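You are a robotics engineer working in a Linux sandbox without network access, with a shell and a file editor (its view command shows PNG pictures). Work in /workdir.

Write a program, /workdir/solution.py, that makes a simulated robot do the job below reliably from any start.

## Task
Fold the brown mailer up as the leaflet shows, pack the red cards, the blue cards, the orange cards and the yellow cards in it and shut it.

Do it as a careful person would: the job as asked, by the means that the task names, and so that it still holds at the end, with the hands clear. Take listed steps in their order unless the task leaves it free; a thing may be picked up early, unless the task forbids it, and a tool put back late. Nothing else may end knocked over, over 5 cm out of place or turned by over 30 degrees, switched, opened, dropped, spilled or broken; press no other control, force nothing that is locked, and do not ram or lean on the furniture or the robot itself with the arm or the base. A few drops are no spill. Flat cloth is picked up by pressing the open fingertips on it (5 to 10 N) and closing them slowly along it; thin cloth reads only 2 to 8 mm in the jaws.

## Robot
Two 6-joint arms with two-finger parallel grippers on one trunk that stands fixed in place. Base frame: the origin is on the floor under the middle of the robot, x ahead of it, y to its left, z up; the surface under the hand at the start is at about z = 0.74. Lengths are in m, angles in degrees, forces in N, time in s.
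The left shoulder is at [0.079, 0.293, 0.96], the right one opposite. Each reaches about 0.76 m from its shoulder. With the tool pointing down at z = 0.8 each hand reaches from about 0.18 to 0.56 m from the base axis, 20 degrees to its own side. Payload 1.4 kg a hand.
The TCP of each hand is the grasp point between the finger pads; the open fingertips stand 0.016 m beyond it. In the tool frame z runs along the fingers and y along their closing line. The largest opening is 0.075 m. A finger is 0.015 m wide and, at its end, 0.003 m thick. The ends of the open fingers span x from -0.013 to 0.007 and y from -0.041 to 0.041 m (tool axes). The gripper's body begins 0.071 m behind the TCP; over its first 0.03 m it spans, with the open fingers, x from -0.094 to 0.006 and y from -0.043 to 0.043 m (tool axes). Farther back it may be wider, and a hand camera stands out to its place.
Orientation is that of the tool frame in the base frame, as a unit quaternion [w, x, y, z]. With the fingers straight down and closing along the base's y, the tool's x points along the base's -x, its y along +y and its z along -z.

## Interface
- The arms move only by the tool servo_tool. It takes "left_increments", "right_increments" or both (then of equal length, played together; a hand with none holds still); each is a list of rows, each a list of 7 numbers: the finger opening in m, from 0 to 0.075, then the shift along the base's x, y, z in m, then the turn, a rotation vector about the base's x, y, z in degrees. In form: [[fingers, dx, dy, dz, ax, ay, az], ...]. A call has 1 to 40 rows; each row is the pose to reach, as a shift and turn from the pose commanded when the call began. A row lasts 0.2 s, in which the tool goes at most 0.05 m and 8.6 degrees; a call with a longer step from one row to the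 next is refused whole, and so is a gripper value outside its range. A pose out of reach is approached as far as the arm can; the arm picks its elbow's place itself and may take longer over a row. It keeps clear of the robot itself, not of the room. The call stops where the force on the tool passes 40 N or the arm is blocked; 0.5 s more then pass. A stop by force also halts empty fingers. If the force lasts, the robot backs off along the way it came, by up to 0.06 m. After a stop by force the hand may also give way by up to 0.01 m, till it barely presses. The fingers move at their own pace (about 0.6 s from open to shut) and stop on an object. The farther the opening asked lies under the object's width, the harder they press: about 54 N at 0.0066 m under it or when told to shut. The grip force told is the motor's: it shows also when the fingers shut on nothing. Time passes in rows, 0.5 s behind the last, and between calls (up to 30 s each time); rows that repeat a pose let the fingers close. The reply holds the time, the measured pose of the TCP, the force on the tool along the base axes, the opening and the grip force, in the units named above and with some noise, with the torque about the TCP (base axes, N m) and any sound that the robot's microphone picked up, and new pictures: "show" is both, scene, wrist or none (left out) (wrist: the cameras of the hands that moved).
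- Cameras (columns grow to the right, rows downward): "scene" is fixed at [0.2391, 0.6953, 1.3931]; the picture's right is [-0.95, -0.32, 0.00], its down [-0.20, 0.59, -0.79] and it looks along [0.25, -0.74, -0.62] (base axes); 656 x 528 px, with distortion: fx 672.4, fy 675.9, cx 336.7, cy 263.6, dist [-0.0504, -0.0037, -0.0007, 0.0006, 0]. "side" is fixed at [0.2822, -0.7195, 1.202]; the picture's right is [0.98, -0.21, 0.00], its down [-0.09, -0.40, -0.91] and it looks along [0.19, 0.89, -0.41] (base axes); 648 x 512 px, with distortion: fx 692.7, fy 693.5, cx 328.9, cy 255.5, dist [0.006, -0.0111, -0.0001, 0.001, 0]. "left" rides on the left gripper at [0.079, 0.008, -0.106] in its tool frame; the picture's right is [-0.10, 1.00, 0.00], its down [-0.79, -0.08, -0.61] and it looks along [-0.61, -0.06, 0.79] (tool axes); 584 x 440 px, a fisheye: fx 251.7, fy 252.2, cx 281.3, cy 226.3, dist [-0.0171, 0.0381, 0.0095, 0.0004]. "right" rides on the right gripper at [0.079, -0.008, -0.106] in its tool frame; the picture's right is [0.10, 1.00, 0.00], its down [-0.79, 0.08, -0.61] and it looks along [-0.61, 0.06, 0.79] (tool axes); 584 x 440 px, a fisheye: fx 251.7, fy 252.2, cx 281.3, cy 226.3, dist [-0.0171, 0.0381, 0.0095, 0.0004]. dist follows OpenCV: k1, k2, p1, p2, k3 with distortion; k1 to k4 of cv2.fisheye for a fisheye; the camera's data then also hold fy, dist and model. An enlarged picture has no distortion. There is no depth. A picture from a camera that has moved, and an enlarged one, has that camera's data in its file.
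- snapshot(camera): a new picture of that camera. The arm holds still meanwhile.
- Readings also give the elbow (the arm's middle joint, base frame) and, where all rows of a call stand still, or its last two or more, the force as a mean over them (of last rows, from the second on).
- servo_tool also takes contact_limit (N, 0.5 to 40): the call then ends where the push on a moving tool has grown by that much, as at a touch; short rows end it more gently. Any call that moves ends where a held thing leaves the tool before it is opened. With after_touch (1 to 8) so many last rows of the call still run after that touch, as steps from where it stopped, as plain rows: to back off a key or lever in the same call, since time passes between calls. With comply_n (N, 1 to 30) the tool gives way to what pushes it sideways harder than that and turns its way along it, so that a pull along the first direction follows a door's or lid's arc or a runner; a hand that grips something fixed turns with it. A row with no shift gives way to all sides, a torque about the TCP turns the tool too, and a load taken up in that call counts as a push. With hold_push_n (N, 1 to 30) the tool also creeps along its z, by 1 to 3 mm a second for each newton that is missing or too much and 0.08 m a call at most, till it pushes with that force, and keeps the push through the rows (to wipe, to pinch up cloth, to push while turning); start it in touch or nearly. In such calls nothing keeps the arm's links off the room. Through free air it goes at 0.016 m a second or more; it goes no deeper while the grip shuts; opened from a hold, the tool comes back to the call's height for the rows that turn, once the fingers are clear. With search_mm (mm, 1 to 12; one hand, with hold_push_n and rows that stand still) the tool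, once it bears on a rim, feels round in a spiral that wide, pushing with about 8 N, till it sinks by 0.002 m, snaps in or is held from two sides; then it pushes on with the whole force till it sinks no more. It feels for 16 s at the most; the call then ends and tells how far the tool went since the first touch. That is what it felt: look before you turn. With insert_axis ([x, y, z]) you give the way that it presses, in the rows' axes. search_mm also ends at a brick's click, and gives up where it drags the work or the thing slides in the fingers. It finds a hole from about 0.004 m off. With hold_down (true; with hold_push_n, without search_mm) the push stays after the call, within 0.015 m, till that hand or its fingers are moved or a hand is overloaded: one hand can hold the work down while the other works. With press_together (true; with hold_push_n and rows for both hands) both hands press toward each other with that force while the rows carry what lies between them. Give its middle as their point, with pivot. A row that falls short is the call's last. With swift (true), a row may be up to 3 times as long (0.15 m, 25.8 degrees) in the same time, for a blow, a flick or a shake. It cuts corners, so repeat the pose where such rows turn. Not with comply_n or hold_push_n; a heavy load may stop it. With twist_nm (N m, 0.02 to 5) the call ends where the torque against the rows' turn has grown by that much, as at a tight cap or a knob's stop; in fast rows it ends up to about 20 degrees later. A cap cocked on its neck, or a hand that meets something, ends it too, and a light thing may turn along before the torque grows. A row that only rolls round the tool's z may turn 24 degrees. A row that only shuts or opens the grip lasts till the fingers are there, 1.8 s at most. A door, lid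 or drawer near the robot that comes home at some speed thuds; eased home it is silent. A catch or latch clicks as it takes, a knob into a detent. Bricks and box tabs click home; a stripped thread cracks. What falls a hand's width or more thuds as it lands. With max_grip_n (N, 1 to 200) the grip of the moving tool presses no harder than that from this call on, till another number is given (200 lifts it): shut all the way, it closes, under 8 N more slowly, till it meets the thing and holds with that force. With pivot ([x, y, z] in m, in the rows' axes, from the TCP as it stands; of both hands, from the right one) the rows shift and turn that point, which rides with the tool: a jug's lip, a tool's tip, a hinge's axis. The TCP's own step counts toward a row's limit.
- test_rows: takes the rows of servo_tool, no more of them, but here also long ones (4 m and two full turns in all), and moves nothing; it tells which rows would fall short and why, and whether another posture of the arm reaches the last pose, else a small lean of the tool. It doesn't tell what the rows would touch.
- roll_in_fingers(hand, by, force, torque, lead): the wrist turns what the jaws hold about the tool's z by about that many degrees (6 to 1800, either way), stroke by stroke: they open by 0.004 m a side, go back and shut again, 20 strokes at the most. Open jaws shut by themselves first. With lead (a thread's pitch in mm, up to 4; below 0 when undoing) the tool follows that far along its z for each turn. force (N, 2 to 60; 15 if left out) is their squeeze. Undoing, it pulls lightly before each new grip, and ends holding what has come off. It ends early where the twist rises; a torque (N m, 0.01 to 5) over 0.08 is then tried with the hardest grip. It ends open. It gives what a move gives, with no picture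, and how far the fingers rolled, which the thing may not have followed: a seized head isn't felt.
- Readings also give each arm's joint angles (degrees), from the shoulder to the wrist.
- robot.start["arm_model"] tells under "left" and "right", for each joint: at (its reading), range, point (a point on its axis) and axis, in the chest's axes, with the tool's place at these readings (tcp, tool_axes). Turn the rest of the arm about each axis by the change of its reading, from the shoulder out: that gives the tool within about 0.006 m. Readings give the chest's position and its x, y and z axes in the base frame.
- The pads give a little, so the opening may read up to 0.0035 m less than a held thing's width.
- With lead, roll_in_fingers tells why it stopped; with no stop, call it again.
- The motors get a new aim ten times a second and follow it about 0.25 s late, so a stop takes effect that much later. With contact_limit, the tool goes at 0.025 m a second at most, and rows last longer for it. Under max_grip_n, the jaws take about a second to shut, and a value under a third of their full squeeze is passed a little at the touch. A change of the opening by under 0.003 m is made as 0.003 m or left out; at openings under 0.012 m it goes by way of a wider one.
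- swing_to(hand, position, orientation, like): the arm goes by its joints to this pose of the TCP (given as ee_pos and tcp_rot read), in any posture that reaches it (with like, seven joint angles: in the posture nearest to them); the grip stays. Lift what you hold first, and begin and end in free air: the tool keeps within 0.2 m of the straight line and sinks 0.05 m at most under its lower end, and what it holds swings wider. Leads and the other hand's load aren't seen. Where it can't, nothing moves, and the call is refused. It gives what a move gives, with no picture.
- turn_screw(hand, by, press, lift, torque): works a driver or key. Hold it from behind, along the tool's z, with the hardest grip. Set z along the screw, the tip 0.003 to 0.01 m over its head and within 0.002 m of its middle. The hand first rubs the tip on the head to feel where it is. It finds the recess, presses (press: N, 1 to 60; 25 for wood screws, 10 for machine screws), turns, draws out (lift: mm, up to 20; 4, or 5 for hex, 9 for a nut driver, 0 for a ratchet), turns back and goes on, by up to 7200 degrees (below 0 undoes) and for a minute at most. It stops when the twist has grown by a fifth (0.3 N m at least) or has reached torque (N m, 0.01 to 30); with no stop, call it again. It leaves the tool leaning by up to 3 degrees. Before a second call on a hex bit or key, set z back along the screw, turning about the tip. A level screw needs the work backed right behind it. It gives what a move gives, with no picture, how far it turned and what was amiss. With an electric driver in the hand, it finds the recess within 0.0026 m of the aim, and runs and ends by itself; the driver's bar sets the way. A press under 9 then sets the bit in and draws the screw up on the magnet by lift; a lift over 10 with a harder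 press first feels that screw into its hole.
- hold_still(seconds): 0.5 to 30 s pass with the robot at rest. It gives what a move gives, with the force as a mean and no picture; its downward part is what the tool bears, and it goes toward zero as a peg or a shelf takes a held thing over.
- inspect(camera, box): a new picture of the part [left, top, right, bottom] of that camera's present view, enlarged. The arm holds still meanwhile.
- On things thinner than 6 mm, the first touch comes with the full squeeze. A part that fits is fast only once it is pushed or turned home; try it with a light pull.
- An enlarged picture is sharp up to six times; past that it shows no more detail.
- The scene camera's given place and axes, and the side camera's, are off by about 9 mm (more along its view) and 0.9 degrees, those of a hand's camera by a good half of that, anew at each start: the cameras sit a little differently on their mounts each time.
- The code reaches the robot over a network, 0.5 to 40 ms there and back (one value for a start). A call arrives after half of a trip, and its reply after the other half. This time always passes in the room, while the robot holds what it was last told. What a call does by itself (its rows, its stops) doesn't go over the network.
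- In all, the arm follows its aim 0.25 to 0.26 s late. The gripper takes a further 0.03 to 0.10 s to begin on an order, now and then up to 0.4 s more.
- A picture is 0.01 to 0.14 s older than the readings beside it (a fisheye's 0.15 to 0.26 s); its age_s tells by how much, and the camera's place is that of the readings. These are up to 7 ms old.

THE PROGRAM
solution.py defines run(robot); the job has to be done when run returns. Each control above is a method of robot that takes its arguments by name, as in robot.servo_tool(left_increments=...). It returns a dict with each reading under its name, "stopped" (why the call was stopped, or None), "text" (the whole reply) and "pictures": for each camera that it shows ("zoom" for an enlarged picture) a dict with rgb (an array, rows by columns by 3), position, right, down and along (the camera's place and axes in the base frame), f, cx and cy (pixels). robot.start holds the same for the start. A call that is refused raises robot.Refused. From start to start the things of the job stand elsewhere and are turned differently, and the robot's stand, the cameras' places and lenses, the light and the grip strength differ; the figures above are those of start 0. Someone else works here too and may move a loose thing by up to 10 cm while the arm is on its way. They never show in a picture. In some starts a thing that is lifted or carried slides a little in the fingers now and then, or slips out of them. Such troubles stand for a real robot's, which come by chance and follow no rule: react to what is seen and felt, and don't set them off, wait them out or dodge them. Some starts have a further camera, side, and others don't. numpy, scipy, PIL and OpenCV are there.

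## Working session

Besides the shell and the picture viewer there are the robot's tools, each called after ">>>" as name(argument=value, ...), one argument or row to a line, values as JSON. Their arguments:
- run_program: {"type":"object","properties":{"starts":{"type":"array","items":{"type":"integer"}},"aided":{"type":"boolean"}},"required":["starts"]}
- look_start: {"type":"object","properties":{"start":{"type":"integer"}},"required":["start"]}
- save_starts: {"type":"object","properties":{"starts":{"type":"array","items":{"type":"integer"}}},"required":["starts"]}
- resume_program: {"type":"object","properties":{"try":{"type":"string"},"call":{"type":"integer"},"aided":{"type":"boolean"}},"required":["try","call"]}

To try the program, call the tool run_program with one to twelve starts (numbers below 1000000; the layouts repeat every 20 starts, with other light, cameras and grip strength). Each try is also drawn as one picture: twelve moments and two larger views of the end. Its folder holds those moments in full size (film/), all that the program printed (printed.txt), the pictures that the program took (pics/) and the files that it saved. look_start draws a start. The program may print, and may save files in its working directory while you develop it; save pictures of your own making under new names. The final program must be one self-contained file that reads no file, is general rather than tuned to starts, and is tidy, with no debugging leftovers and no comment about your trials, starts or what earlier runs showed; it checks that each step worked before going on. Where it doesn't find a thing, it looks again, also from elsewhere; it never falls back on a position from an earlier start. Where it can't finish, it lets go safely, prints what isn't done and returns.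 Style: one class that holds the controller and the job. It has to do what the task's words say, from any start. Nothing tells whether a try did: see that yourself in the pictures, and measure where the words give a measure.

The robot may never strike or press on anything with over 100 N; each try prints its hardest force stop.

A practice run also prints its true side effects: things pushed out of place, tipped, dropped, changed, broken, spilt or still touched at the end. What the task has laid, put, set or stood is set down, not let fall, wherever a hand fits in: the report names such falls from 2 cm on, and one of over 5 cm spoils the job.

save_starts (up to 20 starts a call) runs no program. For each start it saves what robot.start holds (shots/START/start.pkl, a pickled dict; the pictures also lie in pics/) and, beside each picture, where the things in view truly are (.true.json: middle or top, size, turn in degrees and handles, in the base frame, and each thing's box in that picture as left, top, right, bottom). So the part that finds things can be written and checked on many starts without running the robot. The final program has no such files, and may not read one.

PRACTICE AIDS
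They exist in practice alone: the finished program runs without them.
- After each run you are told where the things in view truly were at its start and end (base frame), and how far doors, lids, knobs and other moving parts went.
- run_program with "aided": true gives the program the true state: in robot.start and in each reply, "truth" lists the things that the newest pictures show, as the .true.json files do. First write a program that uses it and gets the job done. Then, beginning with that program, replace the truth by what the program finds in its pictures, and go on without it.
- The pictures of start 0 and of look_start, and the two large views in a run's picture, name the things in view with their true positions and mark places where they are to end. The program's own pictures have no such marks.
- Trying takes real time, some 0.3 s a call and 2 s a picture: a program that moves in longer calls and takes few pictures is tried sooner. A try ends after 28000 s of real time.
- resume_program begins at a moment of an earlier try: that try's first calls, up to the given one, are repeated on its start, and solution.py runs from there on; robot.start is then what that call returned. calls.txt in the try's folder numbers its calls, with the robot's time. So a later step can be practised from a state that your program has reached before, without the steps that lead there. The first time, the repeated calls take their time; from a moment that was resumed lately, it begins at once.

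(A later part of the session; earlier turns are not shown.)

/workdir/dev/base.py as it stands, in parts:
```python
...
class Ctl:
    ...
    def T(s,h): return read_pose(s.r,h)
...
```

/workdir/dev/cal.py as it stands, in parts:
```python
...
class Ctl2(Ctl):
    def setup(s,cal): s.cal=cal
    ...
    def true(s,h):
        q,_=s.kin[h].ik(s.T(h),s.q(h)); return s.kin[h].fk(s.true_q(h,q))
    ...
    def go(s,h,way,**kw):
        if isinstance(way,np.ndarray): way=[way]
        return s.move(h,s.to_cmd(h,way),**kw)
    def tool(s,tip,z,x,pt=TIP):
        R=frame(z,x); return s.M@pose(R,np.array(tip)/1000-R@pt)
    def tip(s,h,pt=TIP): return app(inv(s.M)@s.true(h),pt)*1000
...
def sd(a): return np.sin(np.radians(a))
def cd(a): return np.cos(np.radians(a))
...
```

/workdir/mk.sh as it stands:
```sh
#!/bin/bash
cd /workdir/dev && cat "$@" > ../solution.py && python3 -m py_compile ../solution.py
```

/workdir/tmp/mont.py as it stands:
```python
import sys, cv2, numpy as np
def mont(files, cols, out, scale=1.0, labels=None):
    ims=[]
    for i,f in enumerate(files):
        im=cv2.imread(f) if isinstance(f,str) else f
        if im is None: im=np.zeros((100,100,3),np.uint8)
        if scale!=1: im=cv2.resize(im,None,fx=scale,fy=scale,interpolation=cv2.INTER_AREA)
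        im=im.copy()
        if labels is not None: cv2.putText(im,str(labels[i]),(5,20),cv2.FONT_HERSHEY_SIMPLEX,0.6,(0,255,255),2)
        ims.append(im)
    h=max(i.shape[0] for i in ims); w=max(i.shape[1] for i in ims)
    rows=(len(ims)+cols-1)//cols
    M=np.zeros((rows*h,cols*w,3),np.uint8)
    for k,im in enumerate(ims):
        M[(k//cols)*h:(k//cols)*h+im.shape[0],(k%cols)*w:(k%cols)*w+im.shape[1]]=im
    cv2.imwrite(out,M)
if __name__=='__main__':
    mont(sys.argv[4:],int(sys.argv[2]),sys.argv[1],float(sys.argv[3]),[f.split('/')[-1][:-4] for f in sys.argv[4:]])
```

View /workdir/start0/pics/000_scene.png

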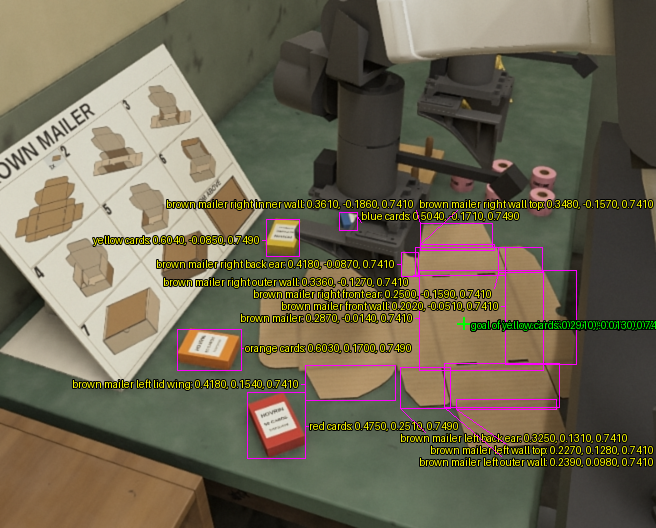

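```bash
cd /workdir && python3 - <<'E'
import json,glob
for f in sorted(glob.glob('shots/14/pics/*scene*.true.json')):
    d=json.load(open(f))
    for t in (d if isinstance(d,list) else d.get('things',d)):
        print(json.dumps(t)[:420])
E
cat dev/mock.py; ls runs/011_start14/pics | head -50; tail -30 runs/011_start14/printed.txt
```

```text
{"name": "brown mailer", "centre": [0.387, -0.012, 0.741], "size": [0.186, 0.128, 0.003], "yaw": -91.0, "tilt": 0, "foot_top_z": [0.74, 0.743], "box": [256, 269, 360, 347]}
{"name": "red cards", "centre": [0.493, 0.213, 0.749], "size": [0.045, 0.068, 0.018], "yaw": 0.0, "tilt": 0, "foot_top_z": [0.74, 0.758], "box": [280, 382, 327, 431]}
{"name": "brown mailer inside", "top": [0.391, -0.012, 0.743], "size": [0.142, 0.101], "yaw": -91.0}
{"name": "blue cards", "centre": [0.595, -0.2, 0.749], "size": [0.045, 0.068, 0.018], "yaw": 2.0, "tilt": 0, "foot_top_z": [0.74, 0.758], "box": [155, 262, 188, 293]}
{"name": "orange cards", "centre": [0.585, 0.191, 0.749], "size": [0.045, 0.068, 0.018], "yaw": 10.0, "tilt": 0, "foot_top_z": [0.74, 0.758], "box": [215, 393, 266, 444]}
{"name": "yellow cards", "centre": [0.673, -0.243, 0.749], "size": [0.045, 0.068, 0.018], "yaw": -17.0, "tilt": 0, "foot_top_z": [0.74, 0.758], "box": [112, 262, 142, 291]}
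{"name": "pink ticket roll", "centre": [0.288, -0.433, 0.755], "size": [0.04, 0.04, 0.03], "yaw": -65.0, "tilt": 0, "foot_top_z": [0.74, 0.77], "box": [264, 182, 280, 201]}
{"name": "pink ticket roll", "centre": [0.36, -0.432, 0.755], "size": [0.04, 0.04, 0.03], "yaw": -15.0, "tilt": 0, "foot_top_z": [0.74, 0.77], "box": [236, 189, 254, 208]}
{"name": "pink ticket roll", "centre": [0.422, -0.388, 0.755], "size": [0.04, 0.04, 0.03], "yaw": 10.0, "tilt": 0, "foot_top_z": [0.74, 0.77], "box": [217, 202, 235, 222]}
{"name": "pink ticket roll", "centre": [0.284, -0.36, 0.755], "size": [0.04, 0.04, 0.03], "yaw": -90.0, "tilt": 0, "foot_top_z": [0.74, 0.77], "box": [276, 195, 294, 214]}
{"name": "pink ticket roll", "centre": [0.356, -0.358, 0.755], "size": [0.04, 0.04, 0.03], "yaw": -40.0, "tilt": 0, "foot_top_z": [0.74, 0.77], "box": [248, 202, 266, 222]}
{"name": "peg stand", "centre": [0.547, -0.39, 0.767], "size": [0.16, 0.15, 0.054], "yaw": -90.0, "tilt": 0, "foot_top_z": [0.74, 0.794], "box": [132, 193, 215, 254]}
{"name": "brown mailer right inner wall", "centre": [0.384, -0.198, 0.741], "handles": [[0.384, -0.219, 0.741]], "moves": "turns", "axis": [-1.0, 0.02, 0.0], "pivot": [0.385, -0.17, 0.741], "now": 0.0, "shut_open": [90.0, 0.0], "box": [240, 240, 303, 268]}
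{"name": "brown mailer left inner wall", "centre": [0.391, 0.175, 0.741], "handles": [[0.391, 0.196, 0.741]], "moves": "turns", "axis": [1.0, -0.02, 0.0], "pivot": [0.39, 0.146, 0.741], "now": 0.0, "shut_open": [90.0, 0.0], "box": [309, 348, 390, 395]}
{"name": "brown mailer right wall top", "centre": [0.385, -0.167, 0.741], "moves": "turns", "axis": [-1.0, 0.02, 0.0], "pivot": [0.385, -0.163, 0.741], "now": 0.0, "shut_open": [90.0, 0.0], "box": [248, 253, 304, 270]}
{"name": "brown mailer left wall top", "centre": [0.39, 0.143, 0.741], "moves": "turns", "axis": [1.0, -0.02, 0.0], "pivot": [0.39, 0.139, 0.741], "now": 0.0, "shut_open": [90.0, 0.0], "box": [309, 345, 375, 371]}
import sys,io,contextlib
src=open('/workdir/solution.py').read(); G={'__name__':'sol'}; exec(src,G); globals().update({k:v for k,v in G.items() if k!='__name__'})
SP=np.array([(0,.09,0,-.118,.018),(0,.04,0,-.125,.007),(0,-.044,0,-.105,.028),(0,-.044,0,-.135,.028),(0,-.003,.038,-.085,.01),(0,-.003,-.038,-.085,.01),(0,-.078,.035,-.088,.01),(0,-.078,-.035,-.088,.01),(0,-.088,0,-.066,.01),(0,-.002,.02,-.06,.009),(0,-.002,-.02,-.06,.009),(0,-.003,0,.008,.007),(0,-.01,0,-.02,.013),(0,-.03,0,-.05,.02),(0,-.085,0,-.11,.013),
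 (1,0,0,-.03,.028),(2,.04,0,-.07,.028),(2,.07,0,-.07,.03),(2,.04,0,-.03,.028),(2,0,0,0,.036),(3,0,0,-.06,.03),(3,0,0,-.12,.03),(3,0,0,-.18,.03)])
def spheres(k,q,h,g=0):
    T,P,Ax,_=k.chain(q)
    if h=='right': Ax=Ax*np.array([1,1,1,1,-1,-1])[:,None]
    F=[T,pose(frame(-Ax[5],-Ax[4]),P[5]),pose(frame(np.cross(Ax[4],Ax[3]),Ax[4]),P[3]),pose(frame(P[3]-P[2],Ax[3]),P[3])]
    C=[app(F[int(s[0])],s[1:4]+np.array([0,(np.sign(s[2]) if i in (9,10) else 0)*g/2,0])) for i,s in enumerate(SP)]; return np.array(C)
def d_body(c):
    dx=c[:,0]-0.157; dz=np.maximum(0.79-c[:,2],c[:,2]-0.852); d=np.hypot(np.maximum(dx,0),np.maximum(dz,0))+np.minimum(np.maximum(dx,dz),0)-SP[:,4]; return d.min(),int(d.argmin())
def d_arms(a,b):
    d=np.linalg.norm(a[:,None]-b,axis=-1)-SP[:,4,None]-SP[:,4]; return d.min(),tuple(map(int,np.unravel_index(d.argmin(),d.shape)))
def d_table(c):
    d=c[:,2]-SP[:,4]-0.74; d[11:13]=1; return d.min(),int(d.argmin())
class Mock:
    class Refused(Exception): pass
    def __init__(s,start):
        s.start=start; s.k={h:Kin(start,h) for h in HANDS}; s.q={h:joints(start,h) for h in HANDS}; s.T={h:read_pose(start,h) for h in HANDS}; s.g={h:start[h+'_grip_width'] for h in HANDS}; s.t=0; s.n=0
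    def reply(s):
        r=dict(stopped=None,text='t: 0',t=round(s.t,1),pictures=dict(s.start['pictures'],zoom=s.start['pictures']['scene']),truth=[])
        for h in HANDS:
            T=s.T[h]; q=Ro.from_matrix(T[:3,:3]).as_quat(); r[h+'_ee_pos']=T[:3,3].tolist(); r[h+'_tcp_rot']=[q[3],*q[:3]]; r[h+'_wrist_force']=[0,0,0]; r[h+'_grip_width']=s.g[h]; r[h+'_finger_force']=0
            r[h+'_joint angles']=list(np.insert(np.degrees(s.q[h]),2,0))
        return r
    def servo_tool(s,**kw):
        s.n+=1; R={h:kw[h+'_increments'] for h in HANDS if h+'_increments' in kw}; T0=dict(s.T); worst={}
        def note(k,v,x):
            if k not in worst or v<worst[k][0]: worst[k]=(round(float(v),3),x)
        for i in range(len(next(iter(R.values())))):
            s.t+=0.2
            for h,rows in R.items():
                r=rows[i]; s.g[h]=r[0]; s.T[h]=pose(rot(np.radians(r[4:]))@T0[h][:3,:3],T0[h][:3,3]+r[1:4]); s.q[h],ok=s.k[h].ik(s.T[h],s.q[h]); m=s.k[h].margin(s.q[h])
                if not ok or m.min()<4: note('ik '+h,m.min() if ok else -99,(i,'j%d'%(m.argmin()+1)))
            c={h:spheres(s.k[h],s.q[h],h,s.g[h]) for h in HANDS}
            for h in R:
                for n,f in (('body',d_body),('table',d_table)):
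                    d,j=f(c[h])
                    if d<0.004: note(n+' '+h,d,(i,j))
            d,j=d_arms(c['left'],c['right'])
            if d<0.004: note('arms',d,(i,j))
        s.t+=0.5
        if worst: print('!! call',s.n,worst,file=sys.stderr)
        return s.reply()
    def other(s,**kw): s.n+=1; return s.reply()
    snapshot=inspect=hold_still=test_rows=other
if __name__=='__main__':
    import os; os.chdir('/workdir/tmp')
    st=pickle.load(open('/workdir/dev/cal.pkl','rb'))[int(sys.argv[1])]['start']
    with contextlib.redirect_stdout(io.StringIO()) as o: G['run'](Mock(st))
    if len(sys.argv)>2: print(o.getvalue())
    print('dry run done')
000_left.json
000_left.png
000_right.json
000_right.png
000_scene.json
000_scene.png
000_side.json
000_side.png
008_zoom.json
008_zoom.png
011_zoom.json
011_zoom.png
013_zoom.json
013_zoom.png
015_zoom.json
015_zoom.png
018_zoom.json
018_zoom.png
020_zoom.json
020_zoom.png
022_zoom.json
022_zoom.png
025_zoom.json
025_zoom.png
027_zoom.json
027_zoom.png
029_zoom.json
029_zoom.png
030_zoom.json
030_zoom.png
034_zoom.json
034_zoom.png
036_zoom.json
036_zoom.png
039_zoom.json
039_zoom.png
041_zoom.json
041_zoom.png
043_zoom.json
043_zoom.png
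046_zoom.json
046_zoom.png
048_zoom.json
048_zoom.png
050_zoom.json
050_zoom.png
053_zoom.json
053_zoom.png
055_zoom.json
055_zoom.png
 l tip [87.  58.6 -4.4] lag [  0.7   1.  -41. ] F [-6.07, 4.83, 13.76] t 8.3
45 [  89.1 -161.2   -2.2] [-1.1  1.2 -6.9] [-2.66, -0.36, 3.51] {}
push [  93.4 -147.5   -2.3] [-5.5 12.4 -4. ] [1.41, -5.29, 3.55] {}
push [  93.9 -145.4   -2.1] [-6.3 29.3 -1.9] [-1.82, -9.49, 5.21] {}
6 [  93.9 -145.1   -1.5] [-6.2 30.1  5.7] [1.46, -9.32, 1.59] {}
12 [  93.9 -145.1   -1. ] [-6.  31.5 11.4] [0.97, -8.96, 0.57] {}
18 [  94.  -144.8    0. ] [-6.1 32.8 16.4] [2.45, -8.33, -0.98] {'right back ear': 0.5}
24 [  93.9 -144.7    5.1] [-6.1 34.2 17.4] [-0.42, -8.06, -0.96] {'right back ear': 5.4}
30 [  83.4 -109.6   22. ] [4.1 2.9 5.9] [0.49, 0.2, -1.01] {}
40 [  86.8 -106.    33. ] [0.9 2.4 4.8] [0.63, -0.28, -1.32] {}
rel [  84.2 -176.6   22.7] [3.7 1.4 0.1] [-3.31, 0.79, 1.05] {}
rel Z {'pose': ([0.389, -0.012, 0.742], -91.0, 0)}
20 [  88.3 -159.2   -2.6] [-0.4 -0.8 -6.6] [0.88, -1.07, 3.83] {}
push [  88.5 -147.2   -2.6] [-0.8 11.5 -3.5] [-3.77, -3.57, 2.23] {}
push [  88.7 -145.3   -2.7] [-0.9 28.7 -0.4] [-3.47, -6.7, 2.81] {}
6 [  88.5 -145.2   -1.5] [-0.7 30.2  6.7] [-2.07, -6.63, 0.03] {'right back ear': 0.4}
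12 [  88.9 -145.     0.9] [-1.2 31.8 10.3] [-0.28, -6.14, -0.32] {'right back ear': 2.8}
18 [  88.7 -144.6    5.2] [-1.  33.  12.2] [0.41, -6.29, -0.99] {'right back ear': 6.9}
24 [  88.7 -143.3   13.4] [-1.  33.6 10. ] [0.92, -6.15, -0.1] {'right back ear': 14.6}
30 [  88.7 -141.8   18.7] [-1.  33.8 10.7] [0.13, -6.31, 0.51] {'right back ear': 20.1}
40 [  88.7 -133.9   33.7] [-0.9 28.9  5.5] [-0.18, -5.22, 1.56] {'right back ear': 37.0}
rel [  87.7 -176.1   19.6] [-0.2  0.9  2.8] [4.95, 0.52, -1.13] {'right back ear': 14.6}
rel Z {'right back ear': 14.6, 'pose': ([0.389, -0.012, 0.742], -91.0, 0)}
```

View /workdir/runs/011_start14/film.png

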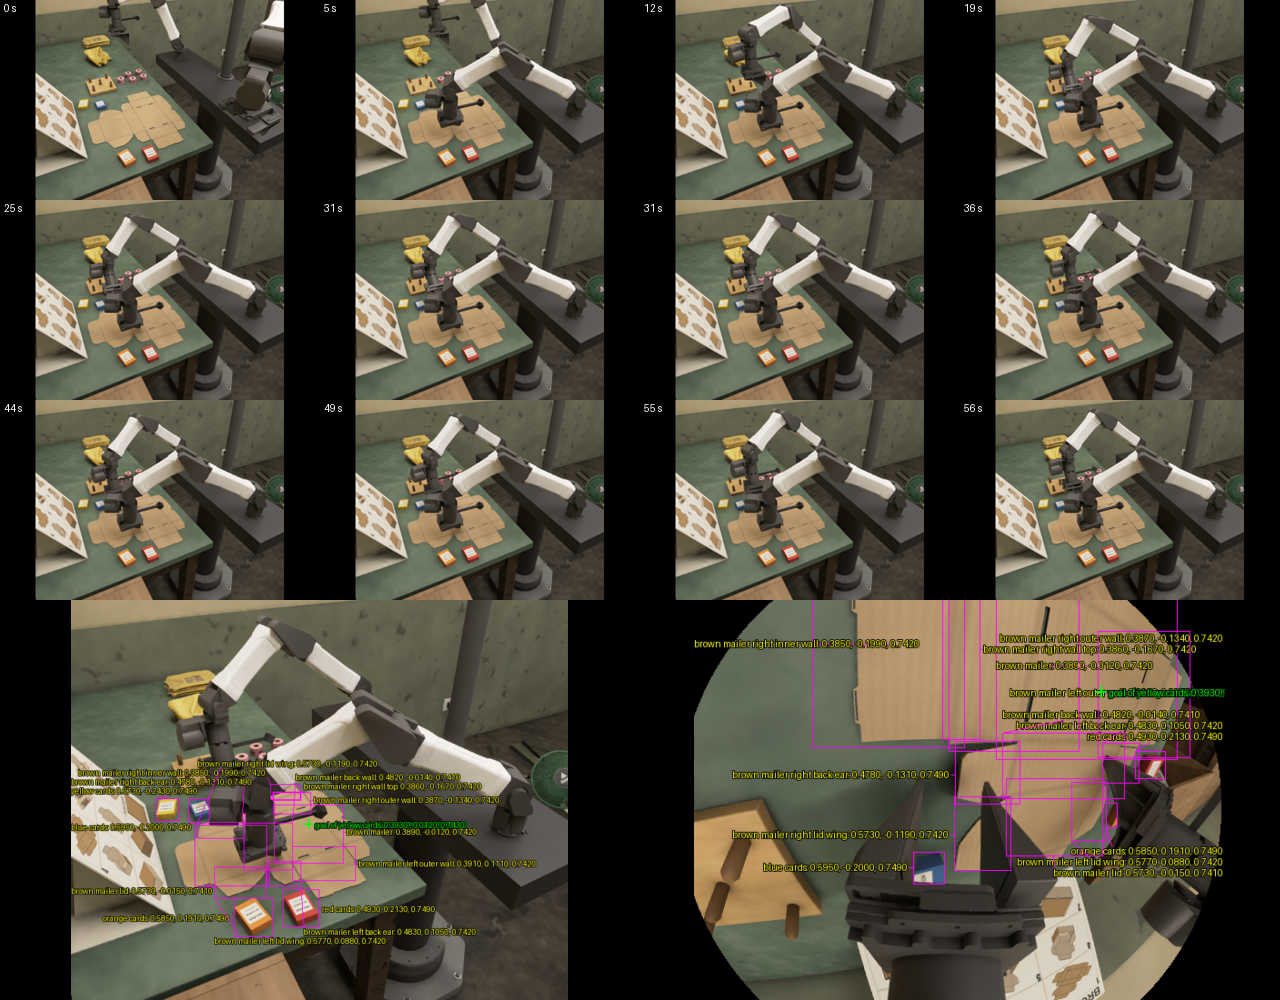

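```bash
cd /workdir && ls runs/002_start0/pics runs/003_start0/pics | head -80; cat runs/002_start0/calls.txt | head -30; cat runs/011_start14/calls.txt | tail -5; ls runs/011_start14
```

```text
runs/002_start0/pics:
000_left.json
000_left.png
000_right.json
000_right.png
000_scene.json
000_scene.png
000_side.json
000_side.png
001_scene.json
001_scene.png
002_zoom.json
002_zoom.png
003_zoom.json
003_zoom.png
004_zoom.json
004_zoom.png
005_zoom.json
005_zoom.png
006_zoom.json
006_zoom.png
007_zoom.json
007_zoom.png
008_zoom.json
008_zoom.png
009_zoom.json
009_zoom.png
010_zoom.json
010_zoom.png

runs/003_start0/pics:
000_left.json
000_left.png
000_right.json
000_right.png
000_scene.json
000_scene.png
000_side.json
000_side.png
001_left.json
001_left.png
001_right.json
001_right.png
001_scene.json
001_scene.png
002_zoom.json
002_zoom.png
003_zoom.json
003_zoom.png
004_zoom.json
004_zoom.png
005_zoom.json
005_zoom.png
006_left.json
006_left.png
006_scene.json
006_scene.png
010_left.json
010_left.png
010_scene.json
010_scene.png
011_left.json
011_left.png
011_scene.json
011_scene.png
012_left.json
012_left.png
012_scene.json
012_scene.png
016_zoom.json
016_zoom.png
017_left.json
017_left.png
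017_scene.json
017_scene.png
1 0.0 s snapshot
2 0.1 s inspect
3 0.1 s inspect
4 0.1 s inspect
5 0.2 s inspect
6 0.2 s inspect
7 0.2 s inspect
8 0.2 s inspect
9 0.3 s inspect
10 0.3 s inspect
43 54.6 s servo_tool
44 54.6 s inspect
45 56.2 s servo_tool
46 56.2 s inspect
47 56.3 s inspect
calls.txt
film
film.png
log.pkl
pics
printed.txt
solution.py
```

```bash
cd /workdir && python3 tmp/mont.py tmp/m1.png 3 0.75 runs/002_start0/pics/00[2-9]_zoom.png runs/002_start0/pics/010_zoom.png && python3 -c "
from PIL import Image; print(Image.open('/workdir/tmp/m1.png').size)"
```

```text
(1476, 1185)
```

View /workdir/tmp/m1.png

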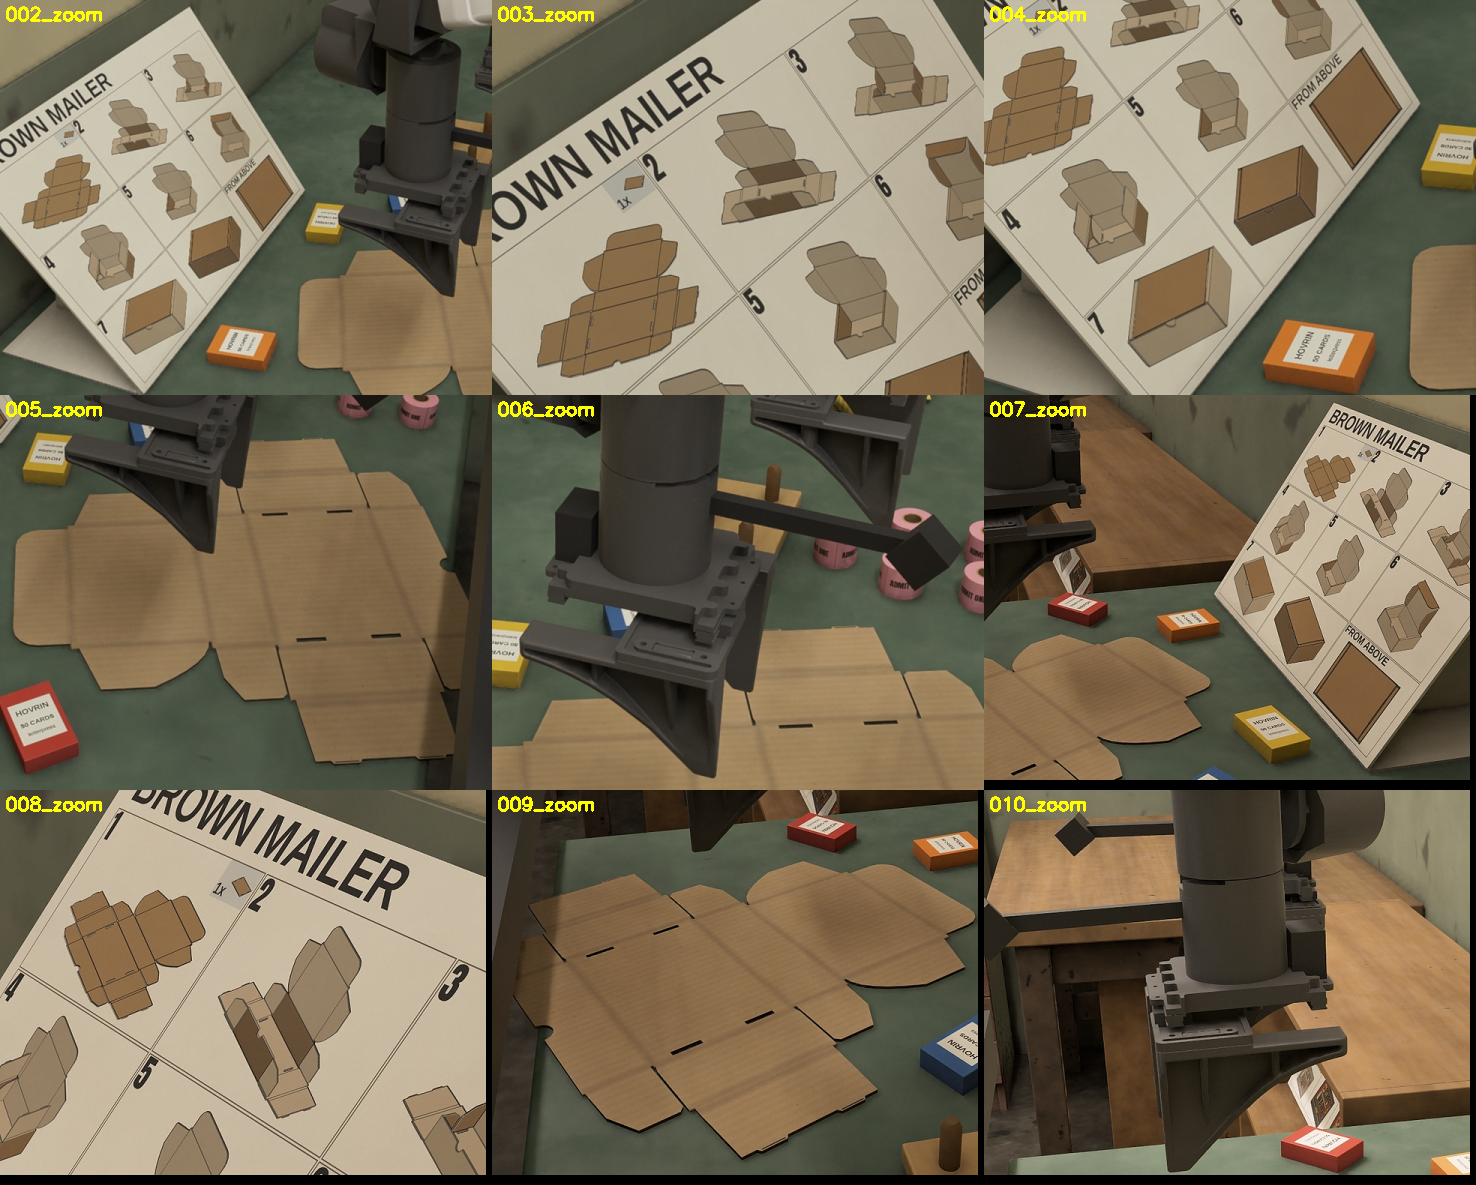

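```bash
cd /workdir && python3 - <<'E'
import json,glob
seen={}
for f in sorted(glob.glob('shots/*/pics/*.true.json')):
    d=json.load(open(f))
    for t in (d if isinstance(d,list) else d.get('things',d)):
        if 'shut_open' in t: seen.setdefault(t['name'],set()).add(tuple(t['shut_open']))
        else: seen.setdefault(t['name'],set()).add(tuple(t.get('size',())))
for k,v in seen.items(): print(k,v)
E
cat > dev/e5.py <<'E'
def angs(c,cams=('side',)):
    A={}
    for cam in cams:
        r=c.robot.inspect(camera=cam,box=[0,0,580,430]) if 0 else c.robot.snapshot(camera=cam)
        for t in r.get('truth') or []:
            if 'now' in t and abs(t['now'])>0.3: A[t['name'][13:]]=t['now']
            if t['name']=='brown mailer': A['pose']=(t['centre'],t['yaw'],t['tilt'])
    return A
def run(robot):
    c=Ctl2(robot); K=pickle.load(open('/workdir/dev/cal.pkl','rb'))[14]; c.setup(K); c.M=K['M']
    zl=[0,-sd(15),-cd(15)]; xl=[-1,0,0]
    c.go('left',[c.tool([88,60,120],zl,xl),c.tool([88,60,10],zl,xl)],grip=0,rest=2)
    c.go('left',c.tool([88,60,-45],zl,xl),step=0.006,rest=3)
    g=0.04; pt=np.array([-0.003,-g/2,0.016]); u=88; xr=[-1,0,0]
    def S(t): print(t,c.tip('right',pt).round(1),((c.cmd['right'][:3,3]-c.T('right')[:3,3])*1000).round(1),c.r['right_mean force'],c.r['t'],angs(c,('right',)))
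    c.go('right',c.tool([u,-160,120],[0,0,-1],xr,pt),grip=g)
    zr=[0,sd(20),-cd(20)]; P=lambda v,w:c.tool([u,v,w],zr,xr,pt)
    c.go('right',[P(-160,50),P(-160,10)],rest=2)
    c.go('right',P(-160,-9),step=0.004,rest=3)
    w0=c.tip('right',pt)[2]
    c.go('right',[P(-135,w0-4),P(-115,w0-2)],step=0.004,rest=3)
    c.go('right',[P(-115+w*0.3,w0+w) for w in (10,20,30,40)],step=0.003,rest=3); S('lift')
    for a,h in ((60,35),(90,35),(110,35),(130,30),(150,20)):
        v=-90-h*cd(a)/sd(a)
        c.go('right',[P(v-10,h),P(v+2,h)],step=0.005,rest=3); S('at %d'%a)
        c.go('right',[P(v-45,h)],step=0.01,rest=2); S('rel')
        if a in (90,130):
            robot.hold_still(seconds=20); S('wait')
    c.go('right',P(-170,100))
    c.go('left',[c.tool([88,60,30],zl,xl),c.tool([0,50,30],zl,xl),c.tool([0,50,5],zl,xl)]); c.go('left',c.tool([0,50,-45],zl,xl),step=0.006,rest=3)
    u=0
    c.go('right',[P(-228,100),P(-228,10)],rest=2)
    c.go('right',P(-228,-9),step=0.004,rest=3)
    w0=c.tip('right',pt)[2]
    c.go('right',[P(-200,w0-4),P(-183,w0-2)],step=0.004,rest=3); S('push')
    for w in (10,20,30,45,60):
        c.go('right',P(-183+w*0.2,w0+w),step=0.003,rest=3); S(w)
    for v in (-150,-130,-110,-95):
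        c.go('right',P(v,60),step=0.004,rest=3); S(v)
    c.go('right',P(-190,60),step=0.01,rest=3); S('rel')
E
./mk.sh base.py cal.py e5.py && sed -i "s/r\[h+'_joint angles'\]=list/r[h+'_mean force']=[0,0,0]; r[h+'_joint angles']=list/" dev/mock.py && python3 dev/mock.py 14
```

```text
brown mailer {(0.186, 0.128, 0.003)}
red cards {(0.045, 0.068, 0.018)}
brown mailer inside {(0.142, 0.101)}
blue cards {(0.045, 0.068, 0.018)}
orange cards {(0.045, 0.068, 0.018)}
yellow cards {(0.045, 0.068, 0.018)}
brown mailer right outer wall {(90.0, 0.0)}
brown mailer left back ear {(90.0, 0.0)}
brown mailer right wall top {(90.0, 0.0)}
brown mailer left lid wing {(90.0, 0.0)}
brown mailer right front ear {(90.0, 0.0)}
brown mailer right inner wall {(90.0, 0.0)}
brown mailer right back ear {(90.0, 0.0)}
brown mailer front wall {(90.0, 0.0)}
brown mailer left wall top {(90.0, 0.0)}
brown mailer left outer wall {(90.0, 0.0)}
brown mailer left inner wall {(90.0, 0.0)}
brown mailer left front ear {(90.0, 0.0)}
brown mailer right lid wing {(90.0, 0.0)}
brown mailer back wall {(90.0, 0.0)}
pink ticket roll {(0.04, 0.04, 0.03)}
peg stand {(0.16, 0.15, 0.054)}
brown mailer lid {(90.0, 0.0)}
dry run done!! call 35 {'table left': (0.003, (8, 13))}
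```

>>> run_program(
  starts=[14],
  aided=true,
)

```text
start 14: the program ran to its end; ended at 132 s after 59 calls; force stops 0; side effects: mailer is still touched; picture: runs/012_start14/film.png
truly, at the start (base frame, m): brown mailer middle [0.387, -0.012, 0.741], turned -91.0 degrees; red cards middle [0.493, 0.213, 0.749], turned 0.0 degrees; brown mailer inside top [0.391, -0.012, 0.743], turned -91.0 degrees; blue cards middle [0.595, -0.2, 0.749], turned 2.0 degrees; orange cards middle [0.585, 0.191, 0.749], turned 10.0 degrees; yellow cards middle [0.673, -0.243, 0.749], turned -17.0 degrees; pink ticket roll middle [0.288, -0.433, 0.755], turned -65.0 degrees; pink ticket roll middle [0.36, -0.432, 0.755], turned -15.0 degrees; pink ticket roll middle [0.422, -0.388, 0.755], turned 10.0 degrees; pink ticket roll middle [0.284, -0.36, 0.755], turned -90.0 degrees; pink ticket roll middle [0.356, -0.358, 0.755], turned -40.0 degrees; peg stand middle [0.547, -0.39, 0.767], turned -90.0 degrees; brown mailer right inner wall middle [0.384, -0.198, 0.741], turned to 0.0 degrees (shut 90.0, open 0.0); brown mailer left inner wall middle [0.391, 0.175, 0.741], turned to 0.0 degrees (shut 90.0, open 0.0); brown mailer right wall top middle [0.385, -0.167, 0.741], turned to 0.0 degrees (shut 90.0, open 0.0); brown mailer left wall top middle [0.39, 0.143, 0.741], turned to 0.0 degrees (shut 90.0, open 0.0)
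truly, at the end (base frame, m): brown mailer middle [0.388, -0.013, 0.741], turned -91.0 degrees; red cards middle [0.493, 0.213, 0.749], turned 0.0 degrees; brown mailer inside top [0.392, -0.013, 0.743], turned -91.0 degrees; blue cards middle [0.595, -0.2, 0.749], turned 2.0 degrees; orange cards middle [0.585, 0.191, 0.749], turned 10.0 degrees; yellow cards middle [0.673, -0.243, 0.749], turned -17.0 degrees; brown mailer right inner wall middle [0.385, -0.187, 0.769], turned to -0.4 degrees (shut 90.0, open 0.0); brown mailer left outer wall middle [0.391, 0.11, 0.741], turned to 0.0 degrees (shut 90.0, open 0.0); brown mailer right wall top middle [0.386, -0.167, 0.745], turned to 49.5 degrees (shut 90.0, open 0.0); brown mailer right outer wall middle [0.386, -0.135, 0.742], turned to 0.6 degrees (shut 90.0, open 0.0); brown mailer left wall top middle [0.391, 0.142, 0.742], turned to -0.0 degrees (shut 90.0, open 0.0); brown mailer front wall middle [0.296, -0.011, 0.741], turned to 0.0 degrees (shut 90.0, open 0.0); brown mailer left front ear middle [0.299, 0.107, 0.742], turned to 0.0 degrees (shut 90.0, open 0.0); brown mailer back wall middle [0.482, -0.015, 0.741], turned to 0.0 degrees (shut 90.0, open 0.0); brown mailer left back ear middle [0.482, 0.104, 0.742], turned to 0.0 degrees (shut 90.0, open 0.0); brown mailer left inner wall middle [0.392, 0.174, 0.742], turned to 0.0 degrees (shut 90.0, open 0.0)
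truly, parts that move: brown mailer right inner wall turns from 90 (shut) to 0 (open) degrees: 0 at the start, -0.4 to 14.7 on the way, -0.4 at the end; brown mailer left inner wall turns from 90 (shut) to 0 (open) degrees: 0 at the start, 0 to 0 on the way, 0 at the end; brown mailer right wall top turns from 90 (shut) to 0 (open) degrees: 0 at the start, 0 to 91.9 on the way, 49.5 at the end; brown mailer left wall top turns from 90 (shut) to 0 (open) degrees: 0 at the start, 0 to 0 on the way, -0 at the end; brown mailer left back ear turns from 90 (shut) to 0 (open) degrees: 0 at the start, 0 to 0 on the way, 0 at the end; brown mailer back wall turns from 90 (shut) to 0 (open) degrees: -0 at the start, -0 to -0 on the way, 0 at the end; brown mailer left outer wall turns from 90 (shut) to 0 (open) degrees: 0 at the start, 0 to 0 on the way, 0 at the end; brown mailer left lid wing turns from 90 (shut) to 0 (open) degrees: 0 at the start, 0 to 0 on the way, 0 at the end
7] [ 0.6 -0.8  4.3] [2.76, 1.02, -0.6] 67.1 {'pose': ([0.389, -0.013, 0.742], -91.0, 0), 'right back ear': 18.5}
wait [  87.1 -109.3   25.7] [ 0.6 -0.8  4.3] [2.76, 1.02, -0.6] 67.1 {'pose': ([0.389, -0.013, 0.742], -91.0, 0), 'right back ear': 18.5}
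at 150 [ 88.5 -53.4  21.6] [-0.6  0.  -1.8] [-3.95, -1.9, 0.41] 91.5 {'pose': ([0.389, -0.013, 0.742], -91.0, 0), 'right back ear': 18.5}
rel [  86.9 -100.8   17. ] [0.8 0.2 3. ] [3.2, 1.07, -1.06] 93.5 {'pose': ([0.389, -0.013, 0.742], -91.0, 0), 'right back ear': 18.5}
push [   1.  -210.9   -1.5] [-1.1 25.9 -0.6] [-0.22, -7.85, 4.78] 108.2 {'pose': ([0.388, -0.013, 0.741], -91.0, 0)}
10 [   1.  -210.6   -0.2] [-0.8 27.6 10.3] [0.73, -7.04, -1.66] 110.4 {'pose': ([0.388, -0.013, 0.741], -91.0, 0)}
20 [   1.2 -210.    10.2] [-1.  28.8 10. ] [1.57, -7.36, -0.93] 112.4 {'pose': ([0.388, -0.013, 0.741], -91.0, 0), 'right inner wall': 2.6, 'right wall top': 2.9, 'right outer wall': 2.4}
30 [   0.9 -208.2   21.4] [-0.8 28.9  8.9] [0.35, -6.72, -0.38] 114.4 {'pose': ([0.388, -0.013, 0.741], -91.0, 0), 'right inner wall': 6.7, 'right wall top': 7.1, 'right outer wall': 3.9}
45 [   0.8 -203.    37.3] [-0.7 26.8  7.9] [0.69, -5.41, -0.01] 116.8 {'pose': ([0.388, -0.013, 0.741], -91.0, 0), 'right inner wall': 10.8, 'right wall top': 11.4, 'right outer wall': 7.7}
60 [   0.8 -195.    52.5] [-0.9 22.1  7.4] [1.05, -5.18, 0.24] 119.2 {'pose': ([0.388, -0.013, 0.741], -91.0, 0), 'right inner wall': 14.4, 'right wall top': 16.3, 'right outer wall': 12.0}
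-150 [   0.6 -167.    59.6] [-0.7 15.7  1.5] [0.42, -3.83, 3.54] 121.6 {'pose': ([0.388, -0.013, 0.741], -91.0, 0), 'right inner wall': 14.7, 'right wall top': 61.1, 'right back ear': 18.5}
-130 [   0.7 -137.2   61.1] [-0.8  6.6 -0.8] [-1.68, -1.83, 2.16] 124.0 {'pose': ([0.388, -0.013, 0.741], -91.0, 0), 'right inner wall': 11.6, 'right wall top': 91.9, 'right back ear': 18.5}
-110 [  -0.3 -113.2   59.3] [0.2 2.7 0.9] [-1.82, -0.8, 0.61] 126.4 {'pose': ([0.388, -0.013, 0.741], -91.0, 0), 'right outer wall': 0.6, 'right inner wall': -0.4, 'right wall top': 49.5, 'right back ear': 18.5}
-95 [ -0.6 -98.4  59.8] [0.5 3.  0.4] [-1.39, -0.97, 0.56] 128.4 {'pose': ([0.388, -0.013, 0.741], -91.0, 0), 'right outer wall': 0.6, 'right inner wall': -0.4, 'right wall top': 49.5, 'right back ear': 18.5}
rel [  -2.2 -190.4   58.3] [1.9 0.3 1.8] [1.21, 0.52, -0.69] 131.6 {'pose': ([0.388, -0.013, 0.741], -91.0, 0), 'right inner wall': -0.4, 'right wall top': 49.5, 'right outer wall': 0.6}
```

```bash
cd /workdir && head -22 runs/012_start14/printed.txt; ls runs/012_start14/pics | tr '\n' ' '
```

```text
lift [  88.8 -135.    32.9] [-1.1 29.9  6.4] [1.47, -5.26, 1.66] 24.1 {'pose': ([0.388, -0.012, 0.742], -91.0, 0), 'right back ear': 35.9}
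at 60 [  88.5 -131.4   38.1] [-0.7 21.9 -1.9] [-1.76, -5.25, 2.49] 26.7 {'pose': ([0.388, -0.012, 0.742], -91.0, 0), 'right back ear': 42.4}
rel [  84.  -155.    31.7] [ 3.6 -0.5  3.4] [3.49, 0.54, -1.54] 28.7 {'pose': ([0.388, -0.012, 0.742], -91.0, 0), 'right back ear': 18.5}
at 90 [ 89.6 -87.9  37.1] [-1.7 -0.2 -2.3] [-2.66, -0.83, 0.57] 32.9 {'pose': ([0.388, -0.013, 0.742], -91.0, 0), 'right back ear': 18.5}
rel [  87.5 -135.6   32.7] [0.2 0.4 2.4] [3.68, 0.96, -0.35] 34.9 {'pose': ([0.388, -0.013, 0.742], -91.0, 0), 'right back ear': 18.5}
wait [  87.5 -135.6   32.7] [0.2 0.4 2.4] [3.68, 0.96, -0.35] 34.9 {'pose': ([0.388, -0.013, 0.742], -91.0, 0), 'right back ear': 18.5}
at 110 [ 88.2 -75.6  37.1] [-0.3  0.2 -2.2] [-3.01, -1.3, 0.51] 59.3 {'pose': ([0.389, -0.013, 0.742], -91.0, 0), 'right back ear': 18.5}
rel [  85.8 -122.3   32.3] [ 1.8 -0.2  2.8] [1.57, 0.75, -0.46] 61.3 {'pose': ([0.389, -0.013, 0.742], -91.0, 0), 'right back ear': 18.5}
at 130 [ 88.6 -63.   31.6] [-0.8  0.1 -1.7] [-3.35, -1.51, 0.38] 65.1 {'pose': ([0.389, -0.013, 0.742], -91.0, 0), 'right back ear': 18.5}
rel [  87.1 -109.3   25.7] [ 0.6 -0.8  4.3] [2.76, 1.02, -0.6] 67.1 {'pose': ([0.389, -0.013, 0.742], -91.0, 0), 'right back ear': 18.5}
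wait [  87.1 -109.3   25.7] [ 0.6 -0.8  4.3] [2.76, 1.02, -0.6] 67.1 {'pose': ([0.389, -0.013, 0.742], -91.0, 0), 'right back ear': 18.5}
at 150 [ 88.5 -53.4  21.6] [-0.6  0.  -1.8] [-3.95, -1.9, 0.41] 91.5 {'pose': ([0.389, -0.013, 0.742], -91.0, 0), 'right back ear': 18.5}
rel [  86.9 -100.8   17. ] [0.8 0.2 3. ] [3.2, 1.07, -1.06] 93.5 {'pose': ([0.389, -0.013, 0.742], -91.0, 0), 'right back ear': 18.5}
push [   1.  -210.9   -1.5] [-1.1 25.9 -0.6] [-0.22, -7.85, 4.78] 108.2 {'pose': ([0.388, -0.013, 0.741], -91.0, 0)}
10 [   1.  -210.6   -0.2] [-0.8 27.6 10.3] [0.73, -7.04, -1.66] 110.4 {'pose': ([0.388, -0.013, 0.741], -91.0, 0)}
20 [   1.2 -210.    10.2] [-1.  28.8 10. ] [1.57, -7.36, -0.93] 112.4 {'pose': ([0.388, -0.013, 0.741], -91.0, 0), 'right inner wall': 2.6, 'right wall top': 2.9, 'right outer wall': 2.4}
30 [   0.9 -208.2   21.4] [-0.8 28.9  8.9] [0.35, -6.72, -0.38] 114.4 {'pose': ([0.388, -0.013, 0.741], -91.0, 0), 'right inner wall': 6.7, 'right wall top': 7.1, 'right outer wall': 3.9}
45 [   0.8 -203.    37.3] [-0.7 26.8  7.9] [0.69, -5.41, -0.01] 116.8 {'pose': ([0.388, -0.013, 0.741], -91.0, 0), 'right inner wall': 10.8, 'right wall top': 11.4, 'right outer wall': 7.7}
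60 [   0.8 -195.    52.5] [-0.9 22.1  7.4] [1.05, -5.18, 0.24] 119.2 {'pose': ([0.388, -0.013, 0.741], -91.0, 0), 'right inner wall': 14.4, 'right wall top': 16.3, 'right outer wall': 12.0}
-150 [   0.6 -167.    59.6] [-0.7 15.7  1.5] [0.42, -3.83, 3.54] 121.6 {'pose': ([0.388, -0.013, 0.741], -91.0, 0), 'right inner wall': 14.7, 'right wall top': 61.1, 'right back ear': 18.5}
-130 [   0.7 -137.2   61.1] [-0.8  6.6 -0.8] [-1.68, -1.83, 2.16] 124.0 {'pose': ([0.388, -0.013, 0.741], -91.0, 0), 'right inner wall': 11.6, 'right wall top': 91.9, 'right back ear': 18.5}
-110 [  -0.3 -113.2   59.3] [0.2 2.7 0.9] [-1.82, -0.8, 0.61] 126.4 {'pose': ([0.388, -0.013, 0.741], -91.0, 0), 'right outer wall': 0.6, 'right inner wall': -0.4, 'right wall top': 49.5, 'right back ear': 18.5}
000_left.json 000_left.png 000_right.json 000_right.png 000_scene.json 000_scene.png 000_side.json 000_side.png 011_right.json 011_right.png 014_right.json 014_right.png 016_right.json 016_right.png 019_right.json 019_right.png 021_right.json 021_right.png 024_right.json 024_right.png 026_right.json 026_right.png 029_right.json 029_right.png 031_right.json 031_right.png 034_right.json 034_right.png 037_right.json 037_right.png 039_right.json 039_right.png 042_right.json 042_right.png 051_right.json 051_right.png 053_right.json 053_right.png 055_right.json 055_right.png 058_right.json 058_right.png 060_right.json 060_right.png 062_right.json 062_right.png 065_right.json 065_right.png 067_right.json 067_right.png 069_right.json 069_right.png 072_right.json 072_right.png 074_right.json 074_right.png 
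```

View /workdir/runs/012_start14/film.png

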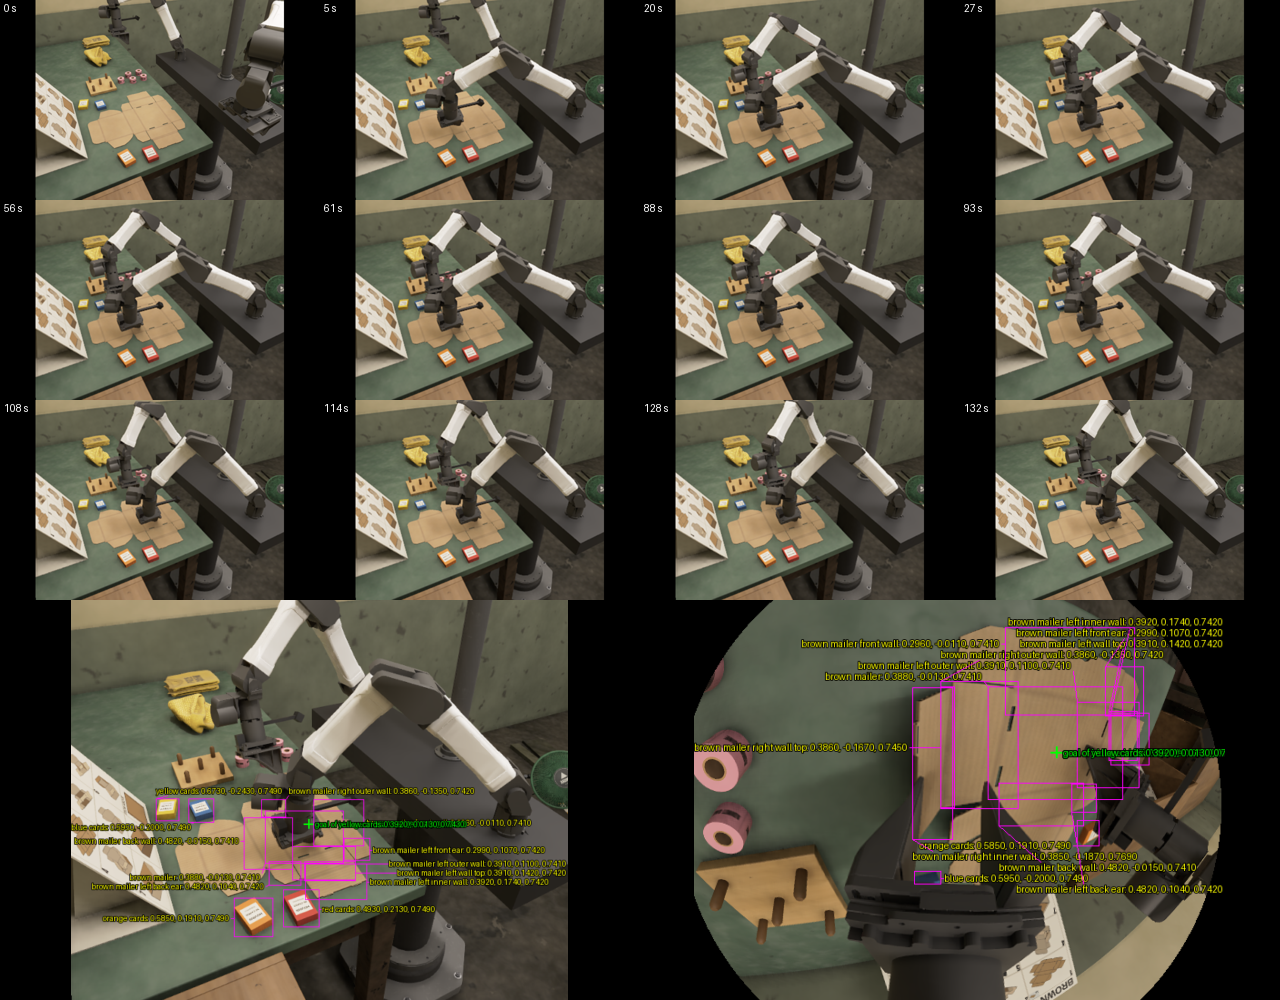

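```bash
cd /workdir && cat > dev/e6.py <<'E'
def angs(c,cams=('side',)):
    A={}
    for cam in cams:
        r=c.robot.snapshot(camera=cam)
        for t in r.get('truth') or []:
            if 'now' in t and abs(t['now'])>0.3: A[t['name'][13:]]=t['now']
            if t['name']=='brown mailer': A['pose']=(t['centre'],t['yaw'],t['tilt'])
    return A
def arc(th,L,e,t):
    if th<90-t: return np.array([-L*cd(th)+e*sd(t)-1.5*sd(th),L*sd(th)-e*cd(t)-1.5*cd(th)])
    return np.array([-(L-e)*cd(th)-1.5*sd(th),(L-e)*sd(th)-1.5*cd(th)])
def run(robot):
    c=Ctl2(robot); K=pickle.load(open('/workdir/dev/cal.pkl','rb'))[14]; c.setup(K); c.M=K['M']
    zl=[0,-sd(25),-cd(25)]; xl=[-1,0,0]
    c.go('left',[c.tool([88,70,120],zl,xl),c.tool([88,70,10],zl,xl)],grip=0,rest=2)
    c.go('left',c.tool([88,70,-30],zl,xl),step=0.006,rest=3)
    g=0.04; pt=np.array([-0.003,-g/2,0.016]); u=88; xr=[-1,0,0]
    def S(t): print(t,c.tip('right',pt).round(1),((c.cmd['right'][:3,3]-c.T('right')[:3,3])*1000).round(1),c.r['t'],angs(c,('right',)))
    c.go('right',c.tool([u,-160,120],[0,0,-1],xr,pt),grip=g)
    zr=[0,sd(20),-cd(20)]; P=lambda v,w:c.tool([u,v,w],zr,xr,pt)
    c.go('right',[P(-160,50),P(-160,10)],rest=2)
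    c.go('right',P(-160,-9),step=0.004,rest=3)
    w0=c.tip('right',pt)[2]
    c.go('right',[P(-135,w0-4),P(-120,w0-2)],step=0.004,rest=3)
    c.go('right',[P(-120+w*0.3,w0+w) for w in (10,20,30,42)],step=0.003,rest=3); S('lift')
    c.go('right',[P(-160,35),P(-160,2)],step=0.01,rest=2); S('rel')
    Q=lambda a:P(*(arc(a,58.7,15,20)+[-90,0]))
    a0=15
    for a in (60,90,120,150,180):
        c.go('right',[Q(b) for b in range(a0,a+1,5)],step=0.006,rest=3); S('at %d'%a)
        a0=int(0.65*(a-16))//5*5-15
        c.go('right',[Q(b) for b in range(a-5,a0-1,-10)],step=0.01,rest=2); S('rel')
    robot.hold_still(seconds=30); c.go('right',Q(a0-10),rest=2); S('wait')
    c.go('right',[P(-130,75),P(-50,75),P(-50,45)],rest=1)
    Q=lambda a:P(-90-45*cd(a)+4.5*sd(a),45*sd(a)+4.5*cd(a))
    a0=130
    for a in (80,60,40,20,0):
        c.go('right',[Q(b) for b in range(a0,a-1,-10)],step=0.008,rest=3); S('back %d'%a)
        c.go('right',[Q(b) for b in range(a,a0+1,10)],step=0.012,rest=2); S('rel')
E
./mk.sh base.py cal.py e6.py && python3 dev/mock.py 14
```

```text
dry run done
```

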